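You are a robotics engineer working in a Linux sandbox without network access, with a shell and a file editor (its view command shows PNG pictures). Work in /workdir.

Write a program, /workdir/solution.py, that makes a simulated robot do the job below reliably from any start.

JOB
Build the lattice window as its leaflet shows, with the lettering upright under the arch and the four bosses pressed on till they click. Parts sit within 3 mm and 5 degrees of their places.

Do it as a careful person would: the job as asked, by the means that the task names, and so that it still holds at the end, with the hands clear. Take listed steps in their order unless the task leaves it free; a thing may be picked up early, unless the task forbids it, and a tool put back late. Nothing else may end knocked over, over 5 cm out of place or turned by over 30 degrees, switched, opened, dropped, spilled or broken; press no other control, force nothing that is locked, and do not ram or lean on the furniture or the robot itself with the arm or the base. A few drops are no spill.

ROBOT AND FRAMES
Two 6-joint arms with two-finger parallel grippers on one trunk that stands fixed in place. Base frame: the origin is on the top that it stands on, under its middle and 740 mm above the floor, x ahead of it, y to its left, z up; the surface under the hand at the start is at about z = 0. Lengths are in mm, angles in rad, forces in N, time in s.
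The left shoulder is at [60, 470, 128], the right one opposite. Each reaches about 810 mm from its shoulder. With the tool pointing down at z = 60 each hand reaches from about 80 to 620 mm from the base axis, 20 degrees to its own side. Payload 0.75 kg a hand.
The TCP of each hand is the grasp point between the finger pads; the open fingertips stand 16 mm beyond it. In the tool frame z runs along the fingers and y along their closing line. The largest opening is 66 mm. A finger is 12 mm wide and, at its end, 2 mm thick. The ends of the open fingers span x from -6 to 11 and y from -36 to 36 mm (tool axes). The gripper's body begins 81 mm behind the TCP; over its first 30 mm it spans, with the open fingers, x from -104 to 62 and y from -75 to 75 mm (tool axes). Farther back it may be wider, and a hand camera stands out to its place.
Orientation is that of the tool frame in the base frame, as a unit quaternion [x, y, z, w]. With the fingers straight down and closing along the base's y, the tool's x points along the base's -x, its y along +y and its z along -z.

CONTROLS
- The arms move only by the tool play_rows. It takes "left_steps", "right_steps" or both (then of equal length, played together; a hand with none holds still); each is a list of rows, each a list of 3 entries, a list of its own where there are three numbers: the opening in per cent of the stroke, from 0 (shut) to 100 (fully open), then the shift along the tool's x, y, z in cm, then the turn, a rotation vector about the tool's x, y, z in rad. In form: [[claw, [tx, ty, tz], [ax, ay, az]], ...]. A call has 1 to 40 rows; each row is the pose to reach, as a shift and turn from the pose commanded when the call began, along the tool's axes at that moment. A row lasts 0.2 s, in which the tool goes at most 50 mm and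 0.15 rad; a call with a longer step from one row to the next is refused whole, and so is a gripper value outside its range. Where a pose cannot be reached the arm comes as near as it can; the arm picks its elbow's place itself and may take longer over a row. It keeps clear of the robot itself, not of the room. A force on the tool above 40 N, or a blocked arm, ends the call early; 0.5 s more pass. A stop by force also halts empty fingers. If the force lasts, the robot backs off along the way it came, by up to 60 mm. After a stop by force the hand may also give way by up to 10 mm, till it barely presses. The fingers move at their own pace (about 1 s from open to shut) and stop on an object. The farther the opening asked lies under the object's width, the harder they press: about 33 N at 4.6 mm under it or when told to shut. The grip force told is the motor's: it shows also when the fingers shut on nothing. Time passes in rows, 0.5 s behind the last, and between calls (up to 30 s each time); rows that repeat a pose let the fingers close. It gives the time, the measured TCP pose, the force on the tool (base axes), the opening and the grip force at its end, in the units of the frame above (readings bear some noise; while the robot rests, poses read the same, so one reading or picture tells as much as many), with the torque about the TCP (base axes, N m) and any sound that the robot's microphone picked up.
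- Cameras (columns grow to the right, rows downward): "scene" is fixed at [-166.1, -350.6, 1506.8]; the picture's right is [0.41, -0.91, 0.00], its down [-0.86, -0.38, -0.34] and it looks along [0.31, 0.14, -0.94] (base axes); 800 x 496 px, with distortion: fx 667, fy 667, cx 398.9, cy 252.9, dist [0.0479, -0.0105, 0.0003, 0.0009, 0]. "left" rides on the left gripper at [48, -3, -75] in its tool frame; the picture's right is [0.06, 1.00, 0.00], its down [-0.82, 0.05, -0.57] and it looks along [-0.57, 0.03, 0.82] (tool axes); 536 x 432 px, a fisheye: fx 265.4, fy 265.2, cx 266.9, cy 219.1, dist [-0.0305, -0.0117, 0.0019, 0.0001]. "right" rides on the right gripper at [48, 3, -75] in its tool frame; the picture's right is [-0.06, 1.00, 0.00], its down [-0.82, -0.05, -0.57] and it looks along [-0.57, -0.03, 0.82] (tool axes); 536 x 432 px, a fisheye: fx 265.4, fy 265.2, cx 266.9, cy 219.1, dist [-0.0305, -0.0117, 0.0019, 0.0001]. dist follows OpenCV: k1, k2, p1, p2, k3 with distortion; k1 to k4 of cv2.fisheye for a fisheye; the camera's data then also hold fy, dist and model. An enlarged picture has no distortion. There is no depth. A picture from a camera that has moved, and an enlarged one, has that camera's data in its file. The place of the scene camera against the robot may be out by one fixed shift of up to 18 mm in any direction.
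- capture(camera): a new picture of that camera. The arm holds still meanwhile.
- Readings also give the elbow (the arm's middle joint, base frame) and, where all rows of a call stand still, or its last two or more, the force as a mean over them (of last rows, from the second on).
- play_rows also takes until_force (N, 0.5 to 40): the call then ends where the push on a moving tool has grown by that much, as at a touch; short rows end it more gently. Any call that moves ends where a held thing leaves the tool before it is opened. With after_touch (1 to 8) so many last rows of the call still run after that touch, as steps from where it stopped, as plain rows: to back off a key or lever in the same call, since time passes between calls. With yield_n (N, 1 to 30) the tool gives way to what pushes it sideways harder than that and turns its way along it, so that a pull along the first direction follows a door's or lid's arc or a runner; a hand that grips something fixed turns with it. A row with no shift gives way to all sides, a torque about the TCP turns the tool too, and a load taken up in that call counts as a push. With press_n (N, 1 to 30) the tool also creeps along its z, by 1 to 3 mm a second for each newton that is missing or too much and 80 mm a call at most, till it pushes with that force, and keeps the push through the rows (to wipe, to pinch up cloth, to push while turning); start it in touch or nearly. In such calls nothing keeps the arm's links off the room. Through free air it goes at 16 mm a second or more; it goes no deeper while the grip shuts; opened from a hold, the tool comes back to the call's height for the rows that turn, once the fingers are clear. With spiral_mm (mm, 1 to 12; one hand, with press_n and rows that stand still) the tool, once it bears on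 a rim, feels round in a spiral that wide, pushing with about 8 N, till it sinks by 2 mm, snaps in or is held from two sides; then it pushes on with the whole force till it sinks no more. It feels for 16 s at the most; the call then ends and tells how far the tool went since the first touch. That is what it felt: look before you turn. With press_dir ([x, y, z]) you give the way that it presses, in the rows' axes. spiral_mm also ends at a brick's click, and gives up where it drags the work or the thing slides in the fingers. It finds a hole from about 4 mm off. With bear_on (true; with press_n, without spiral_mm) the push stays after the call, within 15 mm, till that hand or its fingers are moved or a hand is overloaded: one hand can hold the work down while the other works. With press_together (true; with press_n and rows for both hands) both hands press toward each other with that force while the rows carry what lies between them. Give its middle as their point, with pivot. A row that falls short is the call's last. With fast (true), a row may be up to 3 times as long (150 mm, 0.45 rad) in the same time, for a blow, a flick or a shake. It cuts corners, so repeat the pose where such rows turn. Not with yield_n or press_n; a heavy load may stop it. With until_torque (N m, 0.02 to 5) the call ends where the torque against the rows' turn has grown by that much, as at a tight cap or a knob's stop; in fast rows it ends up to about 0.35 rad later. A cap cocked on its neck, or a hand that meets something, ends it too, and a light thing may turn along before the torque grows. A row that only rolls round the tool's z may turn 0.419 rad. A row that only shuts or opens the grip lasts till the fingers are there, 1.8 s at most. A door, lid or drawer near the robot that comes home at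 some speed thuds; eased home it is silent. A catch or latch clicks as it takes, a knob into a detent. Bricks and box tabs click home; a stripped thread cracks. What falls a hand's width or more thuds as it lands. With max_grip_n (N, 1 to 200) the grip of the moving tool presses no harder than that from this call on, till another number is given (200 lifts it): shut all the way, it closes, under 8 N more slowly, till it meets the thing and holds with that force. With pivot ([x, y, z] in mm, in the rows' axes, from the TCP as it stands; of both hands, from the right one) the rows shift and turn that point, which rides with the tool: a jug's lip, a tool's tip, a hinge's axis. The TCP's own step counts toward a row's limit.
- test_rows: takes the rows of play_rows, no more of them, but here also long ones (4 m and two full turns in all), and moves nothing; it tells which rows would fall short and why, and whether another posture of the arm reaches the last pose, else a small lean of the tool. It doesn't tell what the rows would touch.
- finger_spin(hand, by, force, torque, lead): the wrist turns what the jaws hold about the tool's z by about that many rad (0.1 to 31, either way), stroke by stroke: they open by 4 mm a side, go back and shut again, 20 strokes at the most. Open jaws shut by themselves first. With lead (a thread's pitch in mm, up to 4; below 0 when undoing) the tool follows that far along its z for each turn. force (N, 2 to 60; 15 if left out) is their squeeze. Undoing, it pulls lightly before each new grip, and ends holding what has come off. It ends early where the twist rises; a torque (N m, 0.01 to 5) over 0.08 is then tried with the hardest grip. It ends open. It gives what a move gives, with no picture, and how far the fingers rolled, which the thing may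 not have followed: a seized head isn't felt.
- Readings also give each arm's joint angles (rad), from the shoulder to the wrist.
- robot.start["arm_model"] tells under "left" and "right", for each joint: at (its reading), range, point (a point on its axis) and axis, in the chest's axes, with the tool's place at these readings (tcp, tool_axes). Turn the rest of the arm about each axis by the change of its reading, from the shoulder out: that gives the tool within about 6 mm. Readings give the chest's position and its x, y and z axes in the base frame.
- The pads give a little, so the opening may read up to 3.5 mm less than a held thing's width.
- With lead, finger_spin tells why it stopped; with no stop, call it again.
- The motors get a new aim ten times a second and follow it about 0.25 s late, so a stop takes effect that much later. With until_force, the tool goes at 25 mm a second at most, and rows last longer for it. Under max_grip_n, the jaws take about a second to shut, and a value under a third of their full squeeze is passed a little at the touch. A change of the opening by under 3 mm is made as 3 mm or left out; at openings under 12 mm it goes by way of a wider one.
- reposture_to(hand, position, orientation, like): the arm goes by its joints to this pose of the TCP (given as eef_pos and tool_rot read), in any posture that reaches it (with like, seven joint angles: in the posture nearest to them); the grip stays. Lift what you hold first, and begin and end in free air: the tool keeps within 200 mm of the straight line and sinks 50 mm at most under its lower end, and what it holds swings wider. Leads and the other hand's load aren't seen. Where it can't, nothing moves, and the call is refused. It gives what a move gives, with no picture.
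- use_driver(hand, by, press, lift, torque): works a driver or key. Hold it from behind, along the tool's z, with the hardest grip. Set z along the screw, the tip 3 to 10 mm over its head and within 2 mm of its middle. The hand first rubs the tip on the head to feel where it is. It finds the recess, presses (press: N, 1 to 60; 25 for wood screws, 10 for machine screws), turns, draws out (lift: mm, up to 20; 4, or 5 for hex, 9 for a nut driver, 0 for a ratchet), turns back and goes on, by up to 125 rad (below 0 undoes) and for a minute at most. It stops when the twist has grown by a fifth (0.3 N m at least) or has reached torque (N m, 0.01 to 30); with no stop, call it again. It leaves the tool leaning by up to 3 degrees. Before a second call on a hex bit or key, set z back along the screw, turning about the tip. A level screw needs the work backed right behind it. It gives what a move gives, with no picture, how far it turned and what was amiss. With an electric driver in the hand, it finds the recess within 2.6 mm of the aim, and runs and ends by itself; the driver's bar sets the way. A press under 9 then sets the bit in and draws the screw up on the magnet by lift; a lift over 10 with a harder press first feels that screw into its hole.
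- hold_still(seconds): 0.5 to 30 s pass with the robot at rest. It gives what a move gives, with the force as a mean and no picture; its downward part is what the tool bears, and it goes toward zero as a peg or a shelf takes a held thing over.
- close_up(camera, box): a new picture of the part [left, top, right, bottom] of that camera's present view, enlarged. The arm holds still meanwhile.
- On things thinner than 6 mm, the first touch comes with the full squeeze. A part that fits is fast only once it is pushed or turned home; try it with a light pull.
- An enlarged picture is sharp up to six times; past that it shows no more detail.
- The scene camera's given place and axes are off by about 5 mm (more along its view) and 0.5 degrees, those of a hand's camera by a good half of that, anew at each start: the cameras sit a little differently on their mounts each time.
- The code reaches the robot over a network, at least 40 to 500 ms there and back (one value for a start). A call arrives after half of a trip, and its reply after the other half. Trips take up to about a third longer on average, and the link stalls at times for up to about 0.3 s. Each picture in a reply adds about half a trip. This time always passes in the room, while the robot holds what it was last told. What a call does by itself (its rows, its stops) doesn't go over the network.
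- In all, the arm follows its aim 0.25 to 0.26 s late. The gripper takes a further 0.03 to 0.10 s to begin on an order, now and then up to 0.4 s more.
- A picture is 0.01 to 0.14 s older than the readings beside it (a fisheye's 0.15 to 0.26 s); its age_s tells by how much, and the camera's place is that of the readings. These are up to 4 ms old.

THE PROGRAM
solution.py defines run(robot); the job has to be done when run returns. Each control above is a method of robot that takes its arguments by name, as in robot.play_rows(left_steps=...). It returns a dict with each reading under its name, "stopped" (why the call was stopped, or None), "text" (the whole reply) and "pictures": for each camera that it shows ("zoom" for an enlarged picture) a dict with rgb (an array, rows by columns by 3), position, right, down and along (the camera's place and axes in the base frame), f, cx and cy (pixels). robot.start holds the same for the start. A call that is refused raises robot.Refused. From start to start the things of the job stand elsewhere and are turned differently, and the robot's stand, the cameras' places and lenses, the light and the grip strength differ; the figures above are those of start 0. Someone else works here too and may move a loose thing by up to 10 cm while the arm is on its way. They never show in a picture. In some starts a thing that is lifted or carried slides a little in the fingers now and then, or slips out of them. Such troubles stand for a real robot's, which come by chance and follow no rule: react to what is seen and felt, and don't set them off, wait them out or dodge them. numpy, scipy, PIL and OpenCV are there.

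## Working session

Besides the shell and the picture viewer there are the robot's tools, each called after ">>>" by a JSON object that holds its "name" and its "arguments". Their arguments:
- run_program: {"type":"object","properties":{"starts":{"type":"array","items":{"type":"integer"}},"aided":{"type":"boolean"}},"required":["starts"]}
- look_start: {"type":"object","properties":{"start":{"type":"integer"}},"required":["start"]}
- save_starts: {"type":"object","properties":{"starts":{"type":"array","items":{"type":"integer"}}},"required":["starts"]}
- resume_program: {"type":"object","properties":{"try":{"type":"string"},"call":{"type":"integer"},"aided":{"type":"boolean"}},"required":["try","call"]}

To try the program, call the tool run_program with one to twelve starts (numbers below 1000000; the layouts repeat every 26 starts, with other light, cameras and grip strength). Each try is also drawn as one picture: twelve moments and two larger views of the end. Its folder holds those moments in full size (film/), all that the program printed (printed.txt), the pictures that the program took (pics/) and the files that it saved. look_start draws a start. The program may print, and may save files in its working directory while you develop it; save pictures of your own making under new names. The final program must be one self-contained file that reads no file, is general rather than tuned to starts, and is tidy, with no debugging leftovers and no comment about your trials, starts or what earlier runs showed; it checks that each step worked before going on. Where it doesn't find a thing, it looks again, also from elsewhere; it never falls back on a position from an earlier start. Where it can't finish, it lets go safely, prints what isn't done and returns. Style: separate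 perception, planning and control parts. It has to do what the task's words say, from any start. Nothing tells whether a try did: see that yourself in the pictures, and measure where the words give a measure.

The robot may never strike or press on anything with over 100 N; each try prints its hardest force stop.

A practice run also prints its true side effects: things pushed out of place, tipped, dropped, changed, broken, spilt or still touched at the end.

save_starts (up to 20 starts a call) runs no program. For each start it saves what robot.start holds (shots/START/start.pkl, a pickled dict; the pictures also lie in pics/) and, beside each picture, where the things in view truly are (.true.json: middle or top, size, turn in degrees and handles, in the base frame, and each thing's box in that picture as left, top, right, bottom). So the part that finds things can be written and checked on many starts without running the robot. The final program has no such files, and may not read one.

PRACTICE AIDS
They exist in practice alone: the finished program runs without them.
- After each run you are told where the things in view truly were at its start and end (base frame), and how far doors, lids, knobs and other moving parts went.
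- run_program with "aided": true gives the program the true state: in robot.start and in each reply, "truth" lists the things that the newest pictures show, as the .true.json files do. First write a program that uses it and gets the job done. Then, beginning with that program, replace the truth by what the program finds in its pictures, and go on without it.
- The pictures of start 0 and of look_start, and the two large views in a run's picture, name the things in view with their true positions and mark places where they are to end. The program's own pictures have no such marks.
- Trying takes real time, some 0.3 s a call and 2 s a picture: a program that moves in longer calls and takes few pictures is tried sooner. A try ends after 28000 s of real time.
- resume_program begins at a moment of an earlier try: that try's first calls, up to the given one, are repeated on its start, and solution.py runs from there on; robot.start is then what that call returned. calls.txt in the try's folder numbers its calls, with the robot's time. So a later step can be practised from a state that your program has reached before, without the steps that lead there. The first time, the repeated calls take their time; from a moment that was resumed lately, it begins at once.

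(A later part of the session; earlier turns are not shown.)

View /workdir/dev/a.jpg

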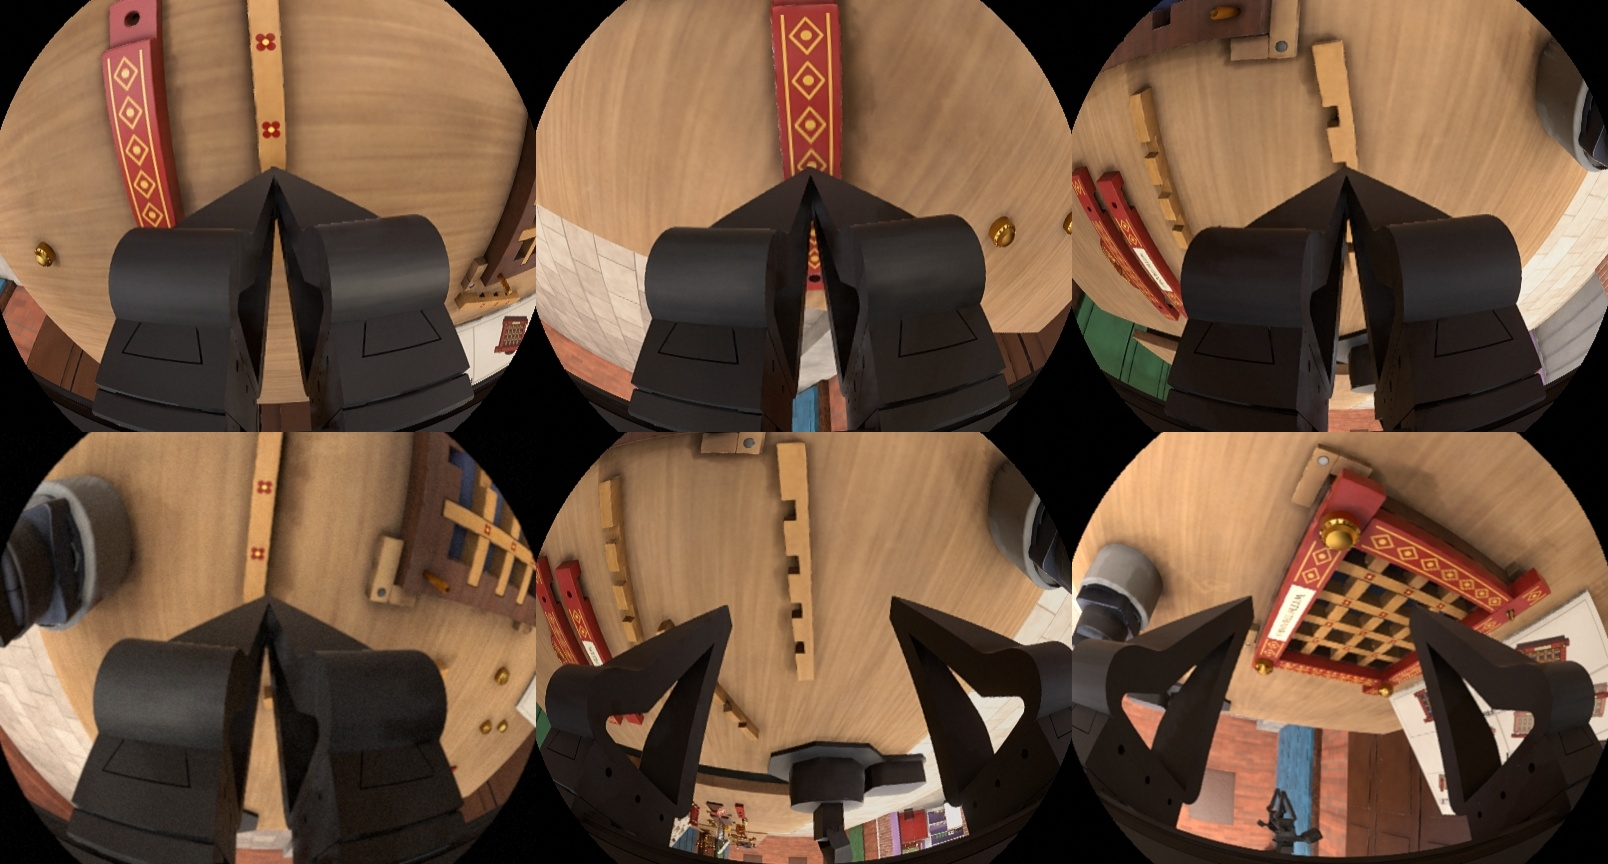

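```bash
cd /workdir && wc -l src/*.py dev/*.py && cat build.py
```

```text
   107 src/a_base.py
   241 src/b_kit.py
   229 src/c_vision.py
   253 src/d_scene.py
   105 src/e_chain.py
   225 src/f_plan.py
   191 src/g_arm.py
   346 src/h_job.py
     8 dev/a3.py
    16 dev/e1.py
    19 dev/e2.py
    17 dev/e3.py
    36 dev/e4.py
    28 dev/g1.py
    32 dev/g2.py
    26 dev/g3.py
    41 dev/g4.py
    42 dev/geo.py
    87 dev/harness.py
    36 dev/kin.py
     7 dev/lg.py
    36 dev/lib0.py
    34 dev/load.py
    14 dev/mont.py
    12 dev/rect.py
    15 dev/sheet.py
    11 dev/show.py
    22 dev/st.py
     9 dev/t1.py
    11 dev/t2.py
    12 dev/t3.py
    42 dev/t4.py
    21 dev/t5.py
    14 dev/t6.py
    13 dev/t7.py
     4 dev/t8.py
    10 dev/u1.py
    22 dev/u2.py
    12 dev/u3.py
    24 dev/u4.py
     4 dev/u5.py
    14 dev/u6.py
     7 dev/u7.py
     9 dev/u8.py
    11 dev/u9.py
     6 dev/v1.py
    35 dev/x1.py
    22 dev/x2.py
  2538 total
"""python3 build.py [final | extra dev files]: joins src/*.py into solution.py."""
import sys,glob
text=''.join(open(f).read() for f in sorted(glob.glob('/workdir/src/*.py')))
if sys.argv[1:]==['final']: text=''.join(l for l in text.splitlines(True) if not l.rstrip().endswith('#D'))
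else: text+=''.join(open(f).read() for f in ['/workdir/dev/harness.py']+sys.argv[1:])
compile(text,'solution.py','exec');open('/workdir/solution.py','w').write(text);print(len(text.splitlines()),'lines')
import dis,builtins,types
ns={'__name__':'__main__'};code=compile(text,'solution.py','exec');exec(code,ns)
def walk(c):
    for i in dis.get_instructions(c):
        if i.opname=='LOAD_GLOBAL' and i.argval not in ns and not hasattr(builtins,i.argval): print('UNDEFINED',i.argval,c.co_name)
    for k in c.co_consts:
        if isinstance(k,types.CodeType): walk(k)
walk(code)
```

```bash
cd /workdir && cat src/a_base.py src/b_kit.py src/c_vision.py
```

```text
"""Builds the lattice window: three long bars, four flowered bars, two jambs, sill, lintel, four bosses.

The arms are soft and their readings are millimetres off, while the joints of the kit leave under
a millimetre of play. So every part is steered by the hand camera, which measures the held part
and the frame in the same picture.

Parts of this file: geometry, the kit, perception, planning, control, the job.
Lengths are in mm, angles in rad; a pose is a 4 x 4 matrix.
"""
import itertools
from contextlib import suppress
from dataclasses import dataclass, replace

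import cv2
import numpy as np
from scipy import ndimage
from scipy.optimize import linear_sum_assignment
from scipy.spatial.transform import Rotation

# ======================================================================================
# Geometry
# ======================================================================================

SIDES = ("left", "right")
UP = np.array([0.0, 0.0, 1.0])
TIP = np.array([3.0, 0.0, 16.0])


def rot(vector):
    return cv2.Rodrigues(np.array(vector, float))[0]


def rotvec(matrix):
    return Rotation.from_matrix(matrix).as_rotvec()


def pose(place=(0, 0, 0), axes=None):
    T = np.eye(4)
    T[:3, 3] = place
    if axes is not None:
        T[:3, :3] = axes
    return T


def flat(x, y, z=0.0, yaw=0.0):
    return pose((x, y, z), rot((0, 0, yaw)))


def inv(T):
    return pose(-T[:3, :3].T @ T[:3, 3], T[:3, :3].T)


def apply(T, points):
    return np.asarray(points) @ T[:3, :3].T + T[:3, 3]


def shifted(T, by):
    return pose(T[:3, 3] + by, T[:3, :3])


def motion(twist):
    """The pose made of a shift (first three) and a rotation vector (last three)."""
    return pose(twist[:3], rot(twist[3:]))


def twist_of(T):
    return np.r_[T[:3, 3], rotvec(T[:3, :3])]


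def yaw_of(T):
    return np.arctan2(T[1, 0], T[0, 0])


def level(T, z=0.0):
    return flat(T[0, 3], T[1, 3], z, yaw_of(T))


def wrap(angle, period=2 * np.pi):
    return (angle + period / 2) % period - period / 2


def norm(vectors):
    return np.linalg.norm(vectors, axis=-1)


def unit(vectors):
    return vectors / np.maximum(norm(vectors), 1e-9)[..., None]


def angle_between(a, b):
    return np.arccos(np.clip(unit(a) @ unit(b), -1, 1))


def read_pose(reply, side):
    return pose(reply[side + "_eef_pos"], Rotation.from_quat(reply[side + "_tool_rot"]).as_matrix())


def hand_pose(tip, heading=0.0, lean=0.0):
    """The tool pointing down with its fingertips at tip; it faces heading and leans back from that."""
    axes = rot((0, 0, heading)) @ rot((0, np.pi - lean, 0))
    return pose(tip - axes @ TIP, axes)


def heading_of(tool):
    return np.arctan2(-tool[0, 1], tool[1, 1])


# ======================================================================================
# The kit: shapes of the parts (origin in the middle of the underside, x along the part)
# ======================================================================================

PINE, RED, WALNUT = (200, 148, 80), (160, 50, 50), (110, 72, 62)
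BLUE, GOLD, BRASS = (65, 72, 125), (240, 190, 110), (145, 90, 20)
PAPER, TABLE, DARK = (235, 230, 200), (170, 128, 90), (45, 22, 18)

HEIGHT, LAP, NOTCH = 16.0, 7.8, 13.6
ROWS, COLUMNS = (-38.0, 0.0, 38.0), (-57.0, -19.0, 19.0, 57.0)
PIN_X, PIN_Y = 103.0, 84.0
PANE_TOP, FRAME_TOP, PIN_TOP = 6.0, 22.0, 47.0
PINS = list(itertools.product((-PIN_X, PIN_X), (-PIN_Y, PIN_Y)))
LABEL, LETTERING = (42.0, 9.0), "WITH THANKS"
UNKNOWN = (np.nan,) * 3


class Shape:
    """A solid made of boxes, with sample points on every edge that a picture can show.

    Its hull is a few coarser boxes to keep clear of.
    """

    SPACING = 2.0

    def __init__(self, boxes, colour):
        self.boxes = np.array(boxes, float).reshape(-1, 3, 2)
        self.colours = np.tile(np.array(colour, float), (len(self.boxes), 1))
        self.points, self.tangents, self.steps = np.zeros((3, 0, 3))
        self.posts = []
        self.low, self.high = self.boxes[:, :, 0].min(0), self.boxes[:, :, 1].max(0)
        self.hull = self.boxes

    def add_samples(self, points, tangents, step):
        """step is the colour on the edge's left, seen from above, less that on its right."""
        self.points = np.vstack([self.points, points])
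        self.tangents = np.vstack([self.tangents, np.broadcast_to(unit(tangents), points.shape)])
        self.steps = np.vstack([self.steps, np.broadcast_to(step, points.shape)])

    def keep_samples(self, chosen):
        self.points, self.tangents, self.steps = self.points[chosen], self.tangents[chosen], self.steps[chosen]

    def add_line(self, a, b, step=UNKNOWN):
        a, b = np.array(a, float), np.array(b, float)
        length = norm(b - a) - 2
        count = max(1, round(length / self.SPACING))
        along = 1 + (np.arange(count) + 0.5) * length / count
        self.add_samples(a + along[:, None] * unit(b - a), b - a, step)

    def add_ring(self, centre, radii, count, step=UNKNOWN, arc=(0, 2 * np.pi)):
        turn = arc[0] + (np.arange(count) + 0.5) * (arc[1] - arc[0]) / count
        scale = np.r_[np.broadcast_to(radii, 2), 0]
        self.add_samples(centre + scale * np.c_[np.cos(turn), np.sin(turn), turn],
                         scale * np.c_[-np.sin(turn), np.cos(turn), turn], step)

    def add_patch(self, corners, z, step):
        for a, b in zip(corners, corners[1:] + corners[:1]):
            self.add_line((*a, z), (*b, z), step)

    def add_box(self, box, colour):
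        """A box that hides what is behind it, but has no edges of its own."""
        self.boxes = np.vstack([self.boxes, np.reshape(box, (1, 3, 2))])
        self.colours = np.vstack([self.colours, colour])
        self.low, self.high = self.boxes[:, :, 0].min(0), self.boxes[:, :, 1].max(0)

    def with_box_edges(self):
        """Samples the outer edges of the union of the boxes."""
        cuts = [np.unique(self.boxes[:, k].round(4)) for k in range(3)]
        cells = np.stack(np.meshgrid(*[(c[1:] + c[:-1]) / 2 for c in cuts], indexing="ij"), -1)[..., None, :]
        full = np.pad(((cells > self.boxes[:, :, 0]) & (cells < self.boxes[:, :, 1])).all(-1).any(-1), 1)
        for axis in range(3):
            order = [axis, (axis + 1) % 3, (axis + 2) % 3]
            grid = full.transpose(order).astype(int)
            edge = grid[:, :-1, :-1] + grid[:, 1:, :-1] + grid[:, :-1, 1:] + grid[:, 1:, 1:] == 1
            for j, k in np.argwhere(edge.any(0)):
                for ends in np.flatnonzero(np.diff(edge[:, j, k])).reshape(-1, 2):
                    line = np.zeros((2, 3))
                    line[:, order] = [(cuts[axis][i], cuts[order[1]][j], cuts[order[2]][k]) for i in ends]
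                    self.add_line(*line)
        self.hull = np.array([np.c_[self.low, self.high]])
        return self

    def edges(self, eye):
        """Points, tangents, colour steps and weights, with the outlines of round posts as seen from eye."""
        points, tangents, steps = [self.points], [self.tangents], [self.steps]
        for x, y, radius, foot, top in self.posts:
            bearing = np.arctan2(eye[1] - y, eye[0] - x)
            spread = np.arccos(min(1.0, radius / max(np.hypot(eye[0] - x, eye[1] - y), 1e-6)))
            z = np.arange(foot + 1, top, 1.5)
            for turn in (bearing - spread, bearing + spread):
                points.append((x + radius * np.cos(turn), y + radius * np.sin(turn), 0) + z[:, None] * UP)
                tangents.append(np.tile(UP, (len(z), 1)))
                steps.append(np.zeros((len(z), 3)))
        points = np.vstack(points)
        return points, np.vstack(tangents), np.vstack(steps), np.ones(len(points))

    def bodies(self, T):
        return [(self, T)]


class Assembly:
    """The frame with the parts that are in it. These have some play, so their edges count for less."""

    def __init__(self, frame):
        self.members = [(frame, np.eye(4))]

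    def edges(self, eye):
        pieces = []
        for k, (shape, T) in enumerate(self.members):
            points, tangents, steps, weights = shape.edges(apply(inv(T), eye))
            piece = apply(T, points), tangents @ T[:3, :3].T, steps, weights * (0.3 if k else 1)
            pieces.append([column[::2 if k else 1] for column in piece])
        return [np.concatenate(column) for column in zip(*pieces)]

    def bodies(self, T):
        return [(shape, T @ place) for shape, place in self.members]


def spans(half, centres, gap=NOTCH):
    """What is left of [-half, half] when gaps are cut at the centres."""
    ends = [-half] + [c + s * gap / 2 for c in centres for s in (-1, 1)] + [half]
    return list(zip(ends[::2], ends[1::2]))


def rectangle(x, y):
    return [(x, y), (-x, y), (-x, -y), (x, -y)]


def frame_shape():
    boxes, rails = [], []
    for s in (-1, 1):
        side, end = sorted((s * 89, s * 117)), sorted((s * 70, s * 98))
        rails += [(*side, -98, 98, 0, FRAME_TOP), (-117, 117, *end, 0, FRAME_TOP)]
        boxes += [(*sorted((s * 101.9, s * 117)), -98, 98, 0, FRAME_TOP), (*side, -98, 98, 0, PANE_TOP),
                  (-117, 117, *sorted((s * 82.9, s * 98)), 0, FRAME_TOP), (-117, 117, *end, 0, PANE_TOP)]
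        boxes += [(*side, *span, 0, FRAME_TOP) for span in spans(98, ROWS)]
        boxes += [(*span, *end, 0, FRAME_TOP) for span in spans(117, COLUMNS)]
    shape = Shape(boxes, WALNUT).with_box_edges()
    shape.keep_samples(shape.points[:, 2] > 15)
    shape.add_box((-89, 89, -70, 70, 0, PANE_TOP), BLUE)
    shape.add_patch(rectangle(89, 70), PANE_TOP, (-30, 5, 60))
    for x, y in PINS:
        shape.posts.append((x, y, 2.9, FRAME_TOP, PIN_TOP - 4))
        shape.add_box((x - 2, x + 2, y - 2, y + 2, 0, PIN_TOP), BRASS)
    shape.hull = np.vstack([np.reshape(rails, (4, 3, 2)), shape.boxes[-5:]])
    return shape


def long_shape():
    teeth = [(*span, -5.85, 5.85, 0, HEIGHT) for span in spans(101, COLUMNS)]
    return Shape([(-101, 101, -5.85, 5.85, 0, LAP)] + teeth, PINE).with_box_edges()


def flowered_shape():
    teeth = [(*span, -5.85, 5.85, 0, HEIGHT) for span in spans(82, ROWS)]
    shape = Shape([(-82, 82, -5.85, 5.85, HEIGHT - LAP, HEIGHT)] + teeth, PINE).with_box_edges()
    for x in ROWS:
        shape.add_ring((x, 0, HEIGHT), 1.25, 6, np.subtract(GOLD, RED))
        for turn in np.pi / 4 + np.arange(4) * np.pi / 2:
            shape.add_ring((x + 2.85 * np.cos(turn), 2.85 * np.sin(turn), HEIGHT), 1.7, 3,
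                           np.subtract(RED, PINE), (turn - 1.5, turn + 1.5))
    return shape


def paint_band(shape, start, end, diamonds):
    """The gold lines and diamonds on top of a red part."""
    step = np.subtract(GOLD, RED)
    for y in (-8.55, 8.55):
        shape.add_line((start, y - 0.7, HEIGHT), (end, y - 0.7, HEIGHT), step)
        shape.add_line((end, y + 0.7, HEIGHT), (start, y + 0.7, HEIGHT), step)
    pitch = (end - start) / diamonds
    for x in start + (np.arange(diamonds) + 0.5) * pitch:
        shape.add_patch([(x + 0.456 * pitch, 0), (x, 6.8), (x - 0.456 * pitch, 0), (x, -6.8)], HEIGHT, step)
        shape.add_ring((x, 0, HEIGHT), 2.06, 8, step)


def bore_holes(shape, x, z):
    for centre in ((-x, 0, z), (x, 0, z)):
        shape.add_ring(centre, 3.8, 16, np.subtract(DARK, RED))


def jamb_shape():
    shape = Shape([(-97, 97, -12.85, 12.85, 0, LAP), (-70, 70, -12.85, 12.85, 0, HEIGHT)], RED).with_box_edges()
    paint_band(shape, -66, 66, 7)
    bore_holes(shape, PIN_Y, LAP)
    return shape


def rail_shape(half):
    feet = [(*span, -12.85, 12.85, 0, HEIGHT) for span in spans(half, (-PIN_X, PIN_X), 27.7)]
    shape = Shape([(-half, half, -12.85, 12.85, HEIGHT - LAP, HEIGHT)] + feet, RED).with_box_edges()
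    bore_holes(shape, PIN_X, HEIGHT)
    return shape


def sill_shape():
    shape = rail_shape(132)
    shape.add_patch(rectangle(*LABEL), HEIGHT, np.subtract(PAPER, RED))
    paint_band(shape, -86, -46, 2)
    paint_band(shape, 46, 86, 2)
    return shape


def lintel_shape():
    shape = rail_shape(148)
    shape.keep_samples((shape.points[:, 1] < 12) | (abs(shape.points[:, 0]) > 56))
    for band in ((-143.3, -123.3, 1), (-86.2, 86.2, 9), (123.3, 143.3, 1)):
        paint_band(shape, *band)
    shape.add_ring((0, 13, 15), (54.6, 24.5), 40, np.subtract(RED, TABLE), (0, np.pi))
    for half, top in ((48, 24), (35, 31), (14, 36.4)):
        shape.add_box((-half, half, 12, top, 0, 15), RED)
    shape.hull = np.vstack([shape.hull, shape.boxes[-3:] + [(-7, 7), (0, 1), (0, 1)]])
    return shape


def boss_shape():
    radius, shoulder = 10.95, 9.0
    corners = (radius - 0.1) * np.array([(np.cos(a), np.sin(a)) for a in np.radians((15, 30, 45, 60, 75))])
    shape = Shape([(-x, x, -y, y, 0, shoulder) for x, y in corners] + [(-4, 4, -4, 4, 0, HEIGHT)], BRASS)
    shape.add_ring((0, 0, 0.2), radius, 48, np.subtract(BRASS, TABLE))
    shape.add_ring((0, 0, shoulder), radius, 48, (0, 0, 0))
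    shape.posts.append((0, 0, radius, 0, shoulder))
    return shape


FRAME = frame_shape()
SHAPES = {"long bar": long_shape(), "flowered bar": flowered_shape(), "jamb": jamb_shape(),
          "sill": sill_shape(), "lintel": lintel_shape(), "boss": boss_shape()}

# The leaflet's steps in their order: the seats of each kind of part, in the frame's axes.
SEATS = {"long bar": [flat(0, y, PANE_TOP) for y in ROWS],
         "flowered bar": [flat(x, 0, PANE_TOP, np.pi / 2) for x in COLUMNS],
         "jamb": [flat(x, 0, FRAME_TOP, np.pi / 2) for x in (-PIN_X, PIN_X)],
         "sill": [flat(0, -PIN_Y, FRAME_TOP)],
         "lintel": [flat(0, PIN_Y, FRAME_TOP)],
         "boss": [flat(x, y, FRAME_TOP + HEIGHT) for x, y in PINS]}

# How far above its seat a part first meets the rim of its slot or the tip of its pin.
ENTRY = {"long bar": 16, "flowered bar": 16, "jamb": 25, "sill": 17, "lintel": 17, "boss": 9}


# ======================================================================================
# Perception
# ======================================================================================

# Stretches colours away from that of the table, from which pine differs in hue more than in brightness.
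BRIGHTNESS = np.outer(TABLE, TABLE) / np.dot(TABLE, TABLE)
STRETCH = 2.5 * np.eye(3) - 1.5 * BRIGHTNESS

# The inner outline of a finger in the tool's axes, with y counted from its pad.
FINGER_OUTLINE = np.array([(33, 40, -62), (27, 29, -47), (23.5, 14.8, -40), (7.8, 0.5, 16.5), (-1.7, 0, 16.5),
                           (-20, 3, -57), (-20, 3, -90)])


class Picture:
    """An image with its lens model and the pose of its camera."""

    def __init__(self, data):
        self.rgb = np.ascontiguousarray(data["rgb"], np.float32)
        self.smooth = cv2.GaussianBlur(cv2.transform(self.rgb, STRETCH), (0, 0), 0.6)
        self.size = np.array(self.rgb.shape[1::-1])
        self.focal = np.array([data["f"], data.get("fy") or data["f"]], float)
        self.centre = np.array([data["cx"], data["cy"]], float)
        self.model = data.get("model")
        self.dist = data.get("dist")
        axes = np.array([data["right"], data["down"], data["along"]], float).T
        self.pose = pose(data["position"], Rotation.from_matrix(axes).as_matrix())
        self.usable = np.zeros(self.rgb.shape[:2], np.uint8)
        self.usable[3:-3, 3:-3] = 1
        if self.model == "fisheye":
            rows, columns = np.indices(self.usable.shape)
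            self.usable[np.hypot(columns - self.centre[0], rows - self.centre[1]) > 0.49 * self.size[0]] = 0

    def project(self, points):
        """Pixels of points that are given in the camera's frame."""
        xy, z = points[..., :2], points[..., 2]
        if self.model == "fisheye":
            radius = np.maximum(norm(xy), 1e-9)
            angle = np.arctan2(radius, z)
            square = np.minimum(angle, 1.4) ** 2
            k = self.dist
            scale = angle * (1 + square * (k[0] + square * (k[1] + square * (k[2] + square * k[3])))) / radius
        else:
            scale = 1 / np.maximum(z, 1e-3)
            if self.model:
                square = np.minimum(norm(xy) * scale, 1.5) ** 2
                scale = scale * (1 + square * (self.dist[0] + square * self.dist[1]))
        return xy * scale[..., None] * self.focal + self.centre

    def pixels(self, points):
        """Pixels of points that are given in the base frame."""
        return self.project(apply(inv(self.pose), points))

    def mask_fingers(self, tool, opening):
        outline = np.vstack([np.linspace(a, b, 12) for a, b in zip(FINGER_OUTLINE, FINGER_OUTLINE[1:])])
        for side in (-1, 1):
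            line = np.clip(self.pixels(apply(tool, (outline + (0, opening / 2, 0)) * (1, side, 1))), -2e4, 2e4)
            corners = np.vstack([line, line[[-1, 0]] + (side * 3000, 0)]).astype(np.int32)
            cv2.fillPoly(self.usable, [corners], 0)
            cv2.polylines(self.usable, [corners], True, 0, round(self.focal[0] / 30))

    def shows(self, pixels):
        column, row = np.moveaxis(np.clip(np.rint(pixels), 0, self.size - 1).astype(int), -1, 0)
        return self.usable[row, column] > 0

    def sample(self, pixels, image=None):
        image = self.smooth if image is None else image
        return cv2.remap(image, pixels.astype(np.float32), None, cv2.INTER_LINEAR, borderMode=cv2.BORDER_REPLICATE)


def cast(eye, targets, bodies):
    """Follows rays from eye through targets to the first of the (shape, pose) bodies.

    Gives the share of the way to the target at which each ray ends, and the colour to be expected there.
    """
    reach = np.full(len(targets), np.inf)
    colour = np.tile(np.array(TABLE, float), (len(targets), 1))
    for shape, T in bodies:
        start = apply(inv(T), eye)
        way = (targets - eye) @ T[:3, :3]
        slope = 1 / np.where(abs(way) < 1e-9, 1e-9, way)
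        a, b = (shape.low - start) * slope, (shape.high - start) * slope
        rays = np.flatnonzero(np.minimum(a, b).max(1) < np.maximum(a, b).min(1))
        if not len(rays):
            continue
        a, b = ((shape.boxes[:, :, k] - start) * slope[rays, None] for k in (0, 1))
        entries = np.minimum(a, b)
        entry = entries.max(2)
        entry[(entry > np.maximum(a, b).min(2)) | (entry < 0)] = np.inf
        box, each = entry.argmin(1), np.arange(len(rays))
        nearer = entry[each, box] < reach[rays]
        light = 0.55 + 0.45 * abs(T[2, entries[each, box].argmax(1)])
        reach[rays[nearer]] = entry[each, box][nearer]
        colour[rays[nearer]] = (shape.colours[box] * light[:, None])[nearer]
    return reach, colour


class EdgeProbe:
    """How strong an edge the picture shows along short lines across a body's visible edges."""

    STEP = 0.5

    def __init__(self, picture, shape, T, others, reach):
        self.picture, self.reach = picture, reach
        eye = picture.pose[:3, 3]
        points, tangents, steps, weights = shape.edges(apply(inv(T), eye))
        self.index = np.flatnonzero(picture.shows(picture.pixels(apply(T, points))))
        bodies = shape.bodies(T) + list(others)
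        spots = apply(T, points[self.index])
        self.index = self.index[(1 - cast(eye, spots, bodies)[0]) * norm(spots - eye) < 0.6]
        self.points = points[self.index]
        self.count = len(self.index)
        if not self.count:
            return
        spots, tangents, steps = apply(T, self.points), tangents[self.index] @ T[:3, :3].T, steps[self.index]
        self.origin = picture.pixels(spots)
        along = unit(picture.pixels(spots + 0.1 * tangents) - self.origin)
        self.across = np.c_[along[:, 1], -along[:, 0]]

        pixel = unit(np.cross(tangents, spots - eye)) * norm(spots - eye)[:, None] / picture.focal[0]
        beside = (spots + np.array([0.3, -0.3, 2.5, -2.5])[:, None, None] * pixel).reshape(-1, 3)
        left, right, far_left, far_right = cast(eye, beside, bodies)[1].reshape(4, -1, 3)
        crowded = np.isnan(steps[:, 0]) & (norm(left - far_left) + norm(right - far_right) > 5)
        steps = np.where(np.isnan(steps), left - right, steps) @ (STRETCH - 0.7 * BRIGHTNESS)
        self.weight = np.where(crowded, 0.15, 1.0) * weights[self.index]

        self.offsets = np.arange(-reach - self.STEP, reach + 1.5 * self.STEP, self.STEP)
        lines = self.origin[:, None] + self.offsets[:, None] * self.across[:, None]
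        colours = sum(picture.sample(lines + k * along[:, None]) for k in (-1, 0, 1)) / 3
        slope = (colours[:, 2:] - colours[:, :-2]) / (2 * self.STEP)
        self.offsets = self.offsets[1:-1]
        agreement = (unit(slope) * unit(steps)[:, None]).sum(-1)
        self.strength = norm(slope) * np.where(norm(steps)[:, None] > 30, np.clip(3 * agreement + 0.3, 0, 1), 1)
        self.strength *= picture.shows(lines[:, 1:-1])
        faint = 3.5 + 0.02 * norm(colours).mean(1, keepdims=True)
        inner = self.strength[:, 1:-1]
        self.rows, columns = np.nonzero((inner > self.strength[:, :-2]) & (inner >= self.strength[:, 2:])
                                        & (inner > 0.5 * faint))
        before, peak, after = (self.strength[self.rows, columns + k] for k in range(3))
        self.peaks = self.offsets[columns + 1] + self.STEP * (before - after) / (2 * (before - 2 * peak + after))
        self.merit = peak ** 2 / (peak ** 2 + (1.5 * faint[self.rows, 0]) ** 2)

    def travel(self, T):
        """How far each edge point lies across its line when the body has the pose T."""
        return ((self.picture.pixels(apply(T, self.points)) - self.origin) * self.across).sum(1)

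    def jacobian(self, T):
        here = self.travel(T)
        sizes = np.array([0.05] * 3 + [5e-4] * 3)
        return np.array([(self.travel(T @ motion(step)) - here) for step in np.diag(sizes)]).T / sizes

    def support(self, blur):
        """For each line and each offset along it, the merit of an edge within about blur pixels."""
        table = np.zeros((self.count, len(self.offsets)), np.float32)
        if len(self.rows):
            bumps = self.merit[:, None] * np.exp(-0.5 * ((self.offsets - self.peaks[:, None]) / blur) ** 2)
            first = np.flatnonzero(np.diff(self.rows, prepend=-1))
            table[self.rows[first]] = np.maximum.reduceat(bumps, first)
        table[:, [0, -1]] = 0
        return table * np.sqrt(self.weight)[:, None]

    def match(self, travel, blur):
        """For each line, the way from travel to the edge nearby, and how far to trust that."""
        miss = self.peaks - travel[self.rows]
        pull = self.merit * np.exp(-0.5 * (miss / blur) ** 2)
        total = np.bincount(self.rows, pull ** 2, self.count) + 1e-9
        return np.bincount(self.rows, pull ** 2 * miss, self.count) / total, np.minimum(np.sqrt(total), 1)


class Fit:
    """A body's pose, the share of its edges that were found, and what the edges tell of the pose."""

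    def __init__(self, T, score=0.0, count=0, information=None):
        self.pose, self.score, self.count = T, score, count
        self.information = np.zeros((6, 6)) if information is None else information


TRIALS = np.random.default_rng(0).standard_normal((1500, 12))


def fit_pose(pictures, shape, guess, spread, others=(), reaches=(10, 5, 4)):
    """Moves a shape onto its edges in the pictures.

    The columns of spread are the twists, in the shape's own axes, by which guess may be off.
    """
    spread = np.diag(spread) if np.ndim(spread) == 1 else spread
    size = spread.shape[1]
    state, fit = np.zeros(size), Fit(guess)
    for reach in reaches:
        T = guess @ motion(spread @ state)
        probes = [p for p in (EdgeProbe(picture, shape, T, others, reach) for picture in pictures) if p.count]
        if sum(p.count for p in probes) < 8:
            return Fit(guess)
        slopes = np.vstack([p.jacobian(T) for p in probes])
        J = slopes @ spread
        weight = np.concatenate([p.weight for p in probes])
        splits = np.cumsum([p.count for p in probes])[:-1]
        change = np.zeros(size)
        if reach > 6:
            change = search_edges(probes, J, state, reach)
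        for blur in (2.5, 2.0, 1.5, 1.2, 1.0, 1.0) if reach > 4 else (1.2, 1.0, 0.8, 0.8):
            matches = [p.match(part, blur) for p, part in zip(probes, np.split(J @ change, splits))]
            miss, trust = np.concatenate(matches, axis=1)
            weighted = J.T * trust * weight / blur ** 2
            change += np.linalg.solve(weighted @ J + np.eye(size), weighted @ miss - state - change)
        state = state + change
        fit = Fit(guess @ motion(spread @ state), trust @ weight / weight.sum(), weight.sum(),
                  slopes.T * trust * weight @ slopes)
    return fit


def fit_along(pictures, shape, guess, spread, others, reaches, shifts):
    """The best of the fits that begin at these shifts along a part, where its long edges tell nothing."""
    fits = [fit_pose(pictures, shape, guess @ flat(shift, 0), spread, others, reaches) for shift in shifts]
    return max(fits, key=lambda fit: fit.score + (0.02 if fit is fits[0] else 0))


def search_edges(probes, J, state, reach):
    """Tries many changes of a pose at once, in ever smaller clouds, for the one that meets most edges."""
    change = np.zeros(J.shape[1])
    lines = np.arange(0, len(J), 1 + len(J) // 400)
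    for scale, blur in ((1.0, reach / 4), (0.4, reach / 7), (0.15, 1.2)):
        table = np.vstack([p.support(blur) for p in probes])
        trials = np.vstack([change, change + scale * TRIALS[:, :len(change)]])
        columns = np.rint((trials @ J[lines].T + reach) / EdgeProbe.STEP).astype(int)
        merit = table[lines, np.clip(columns, 0, table.shape[1] - 1)].mean(1)
        change = trials[np.argmax(merit - 0.003 * ((trials + state) ** 2).sum(1))]
    return change
```

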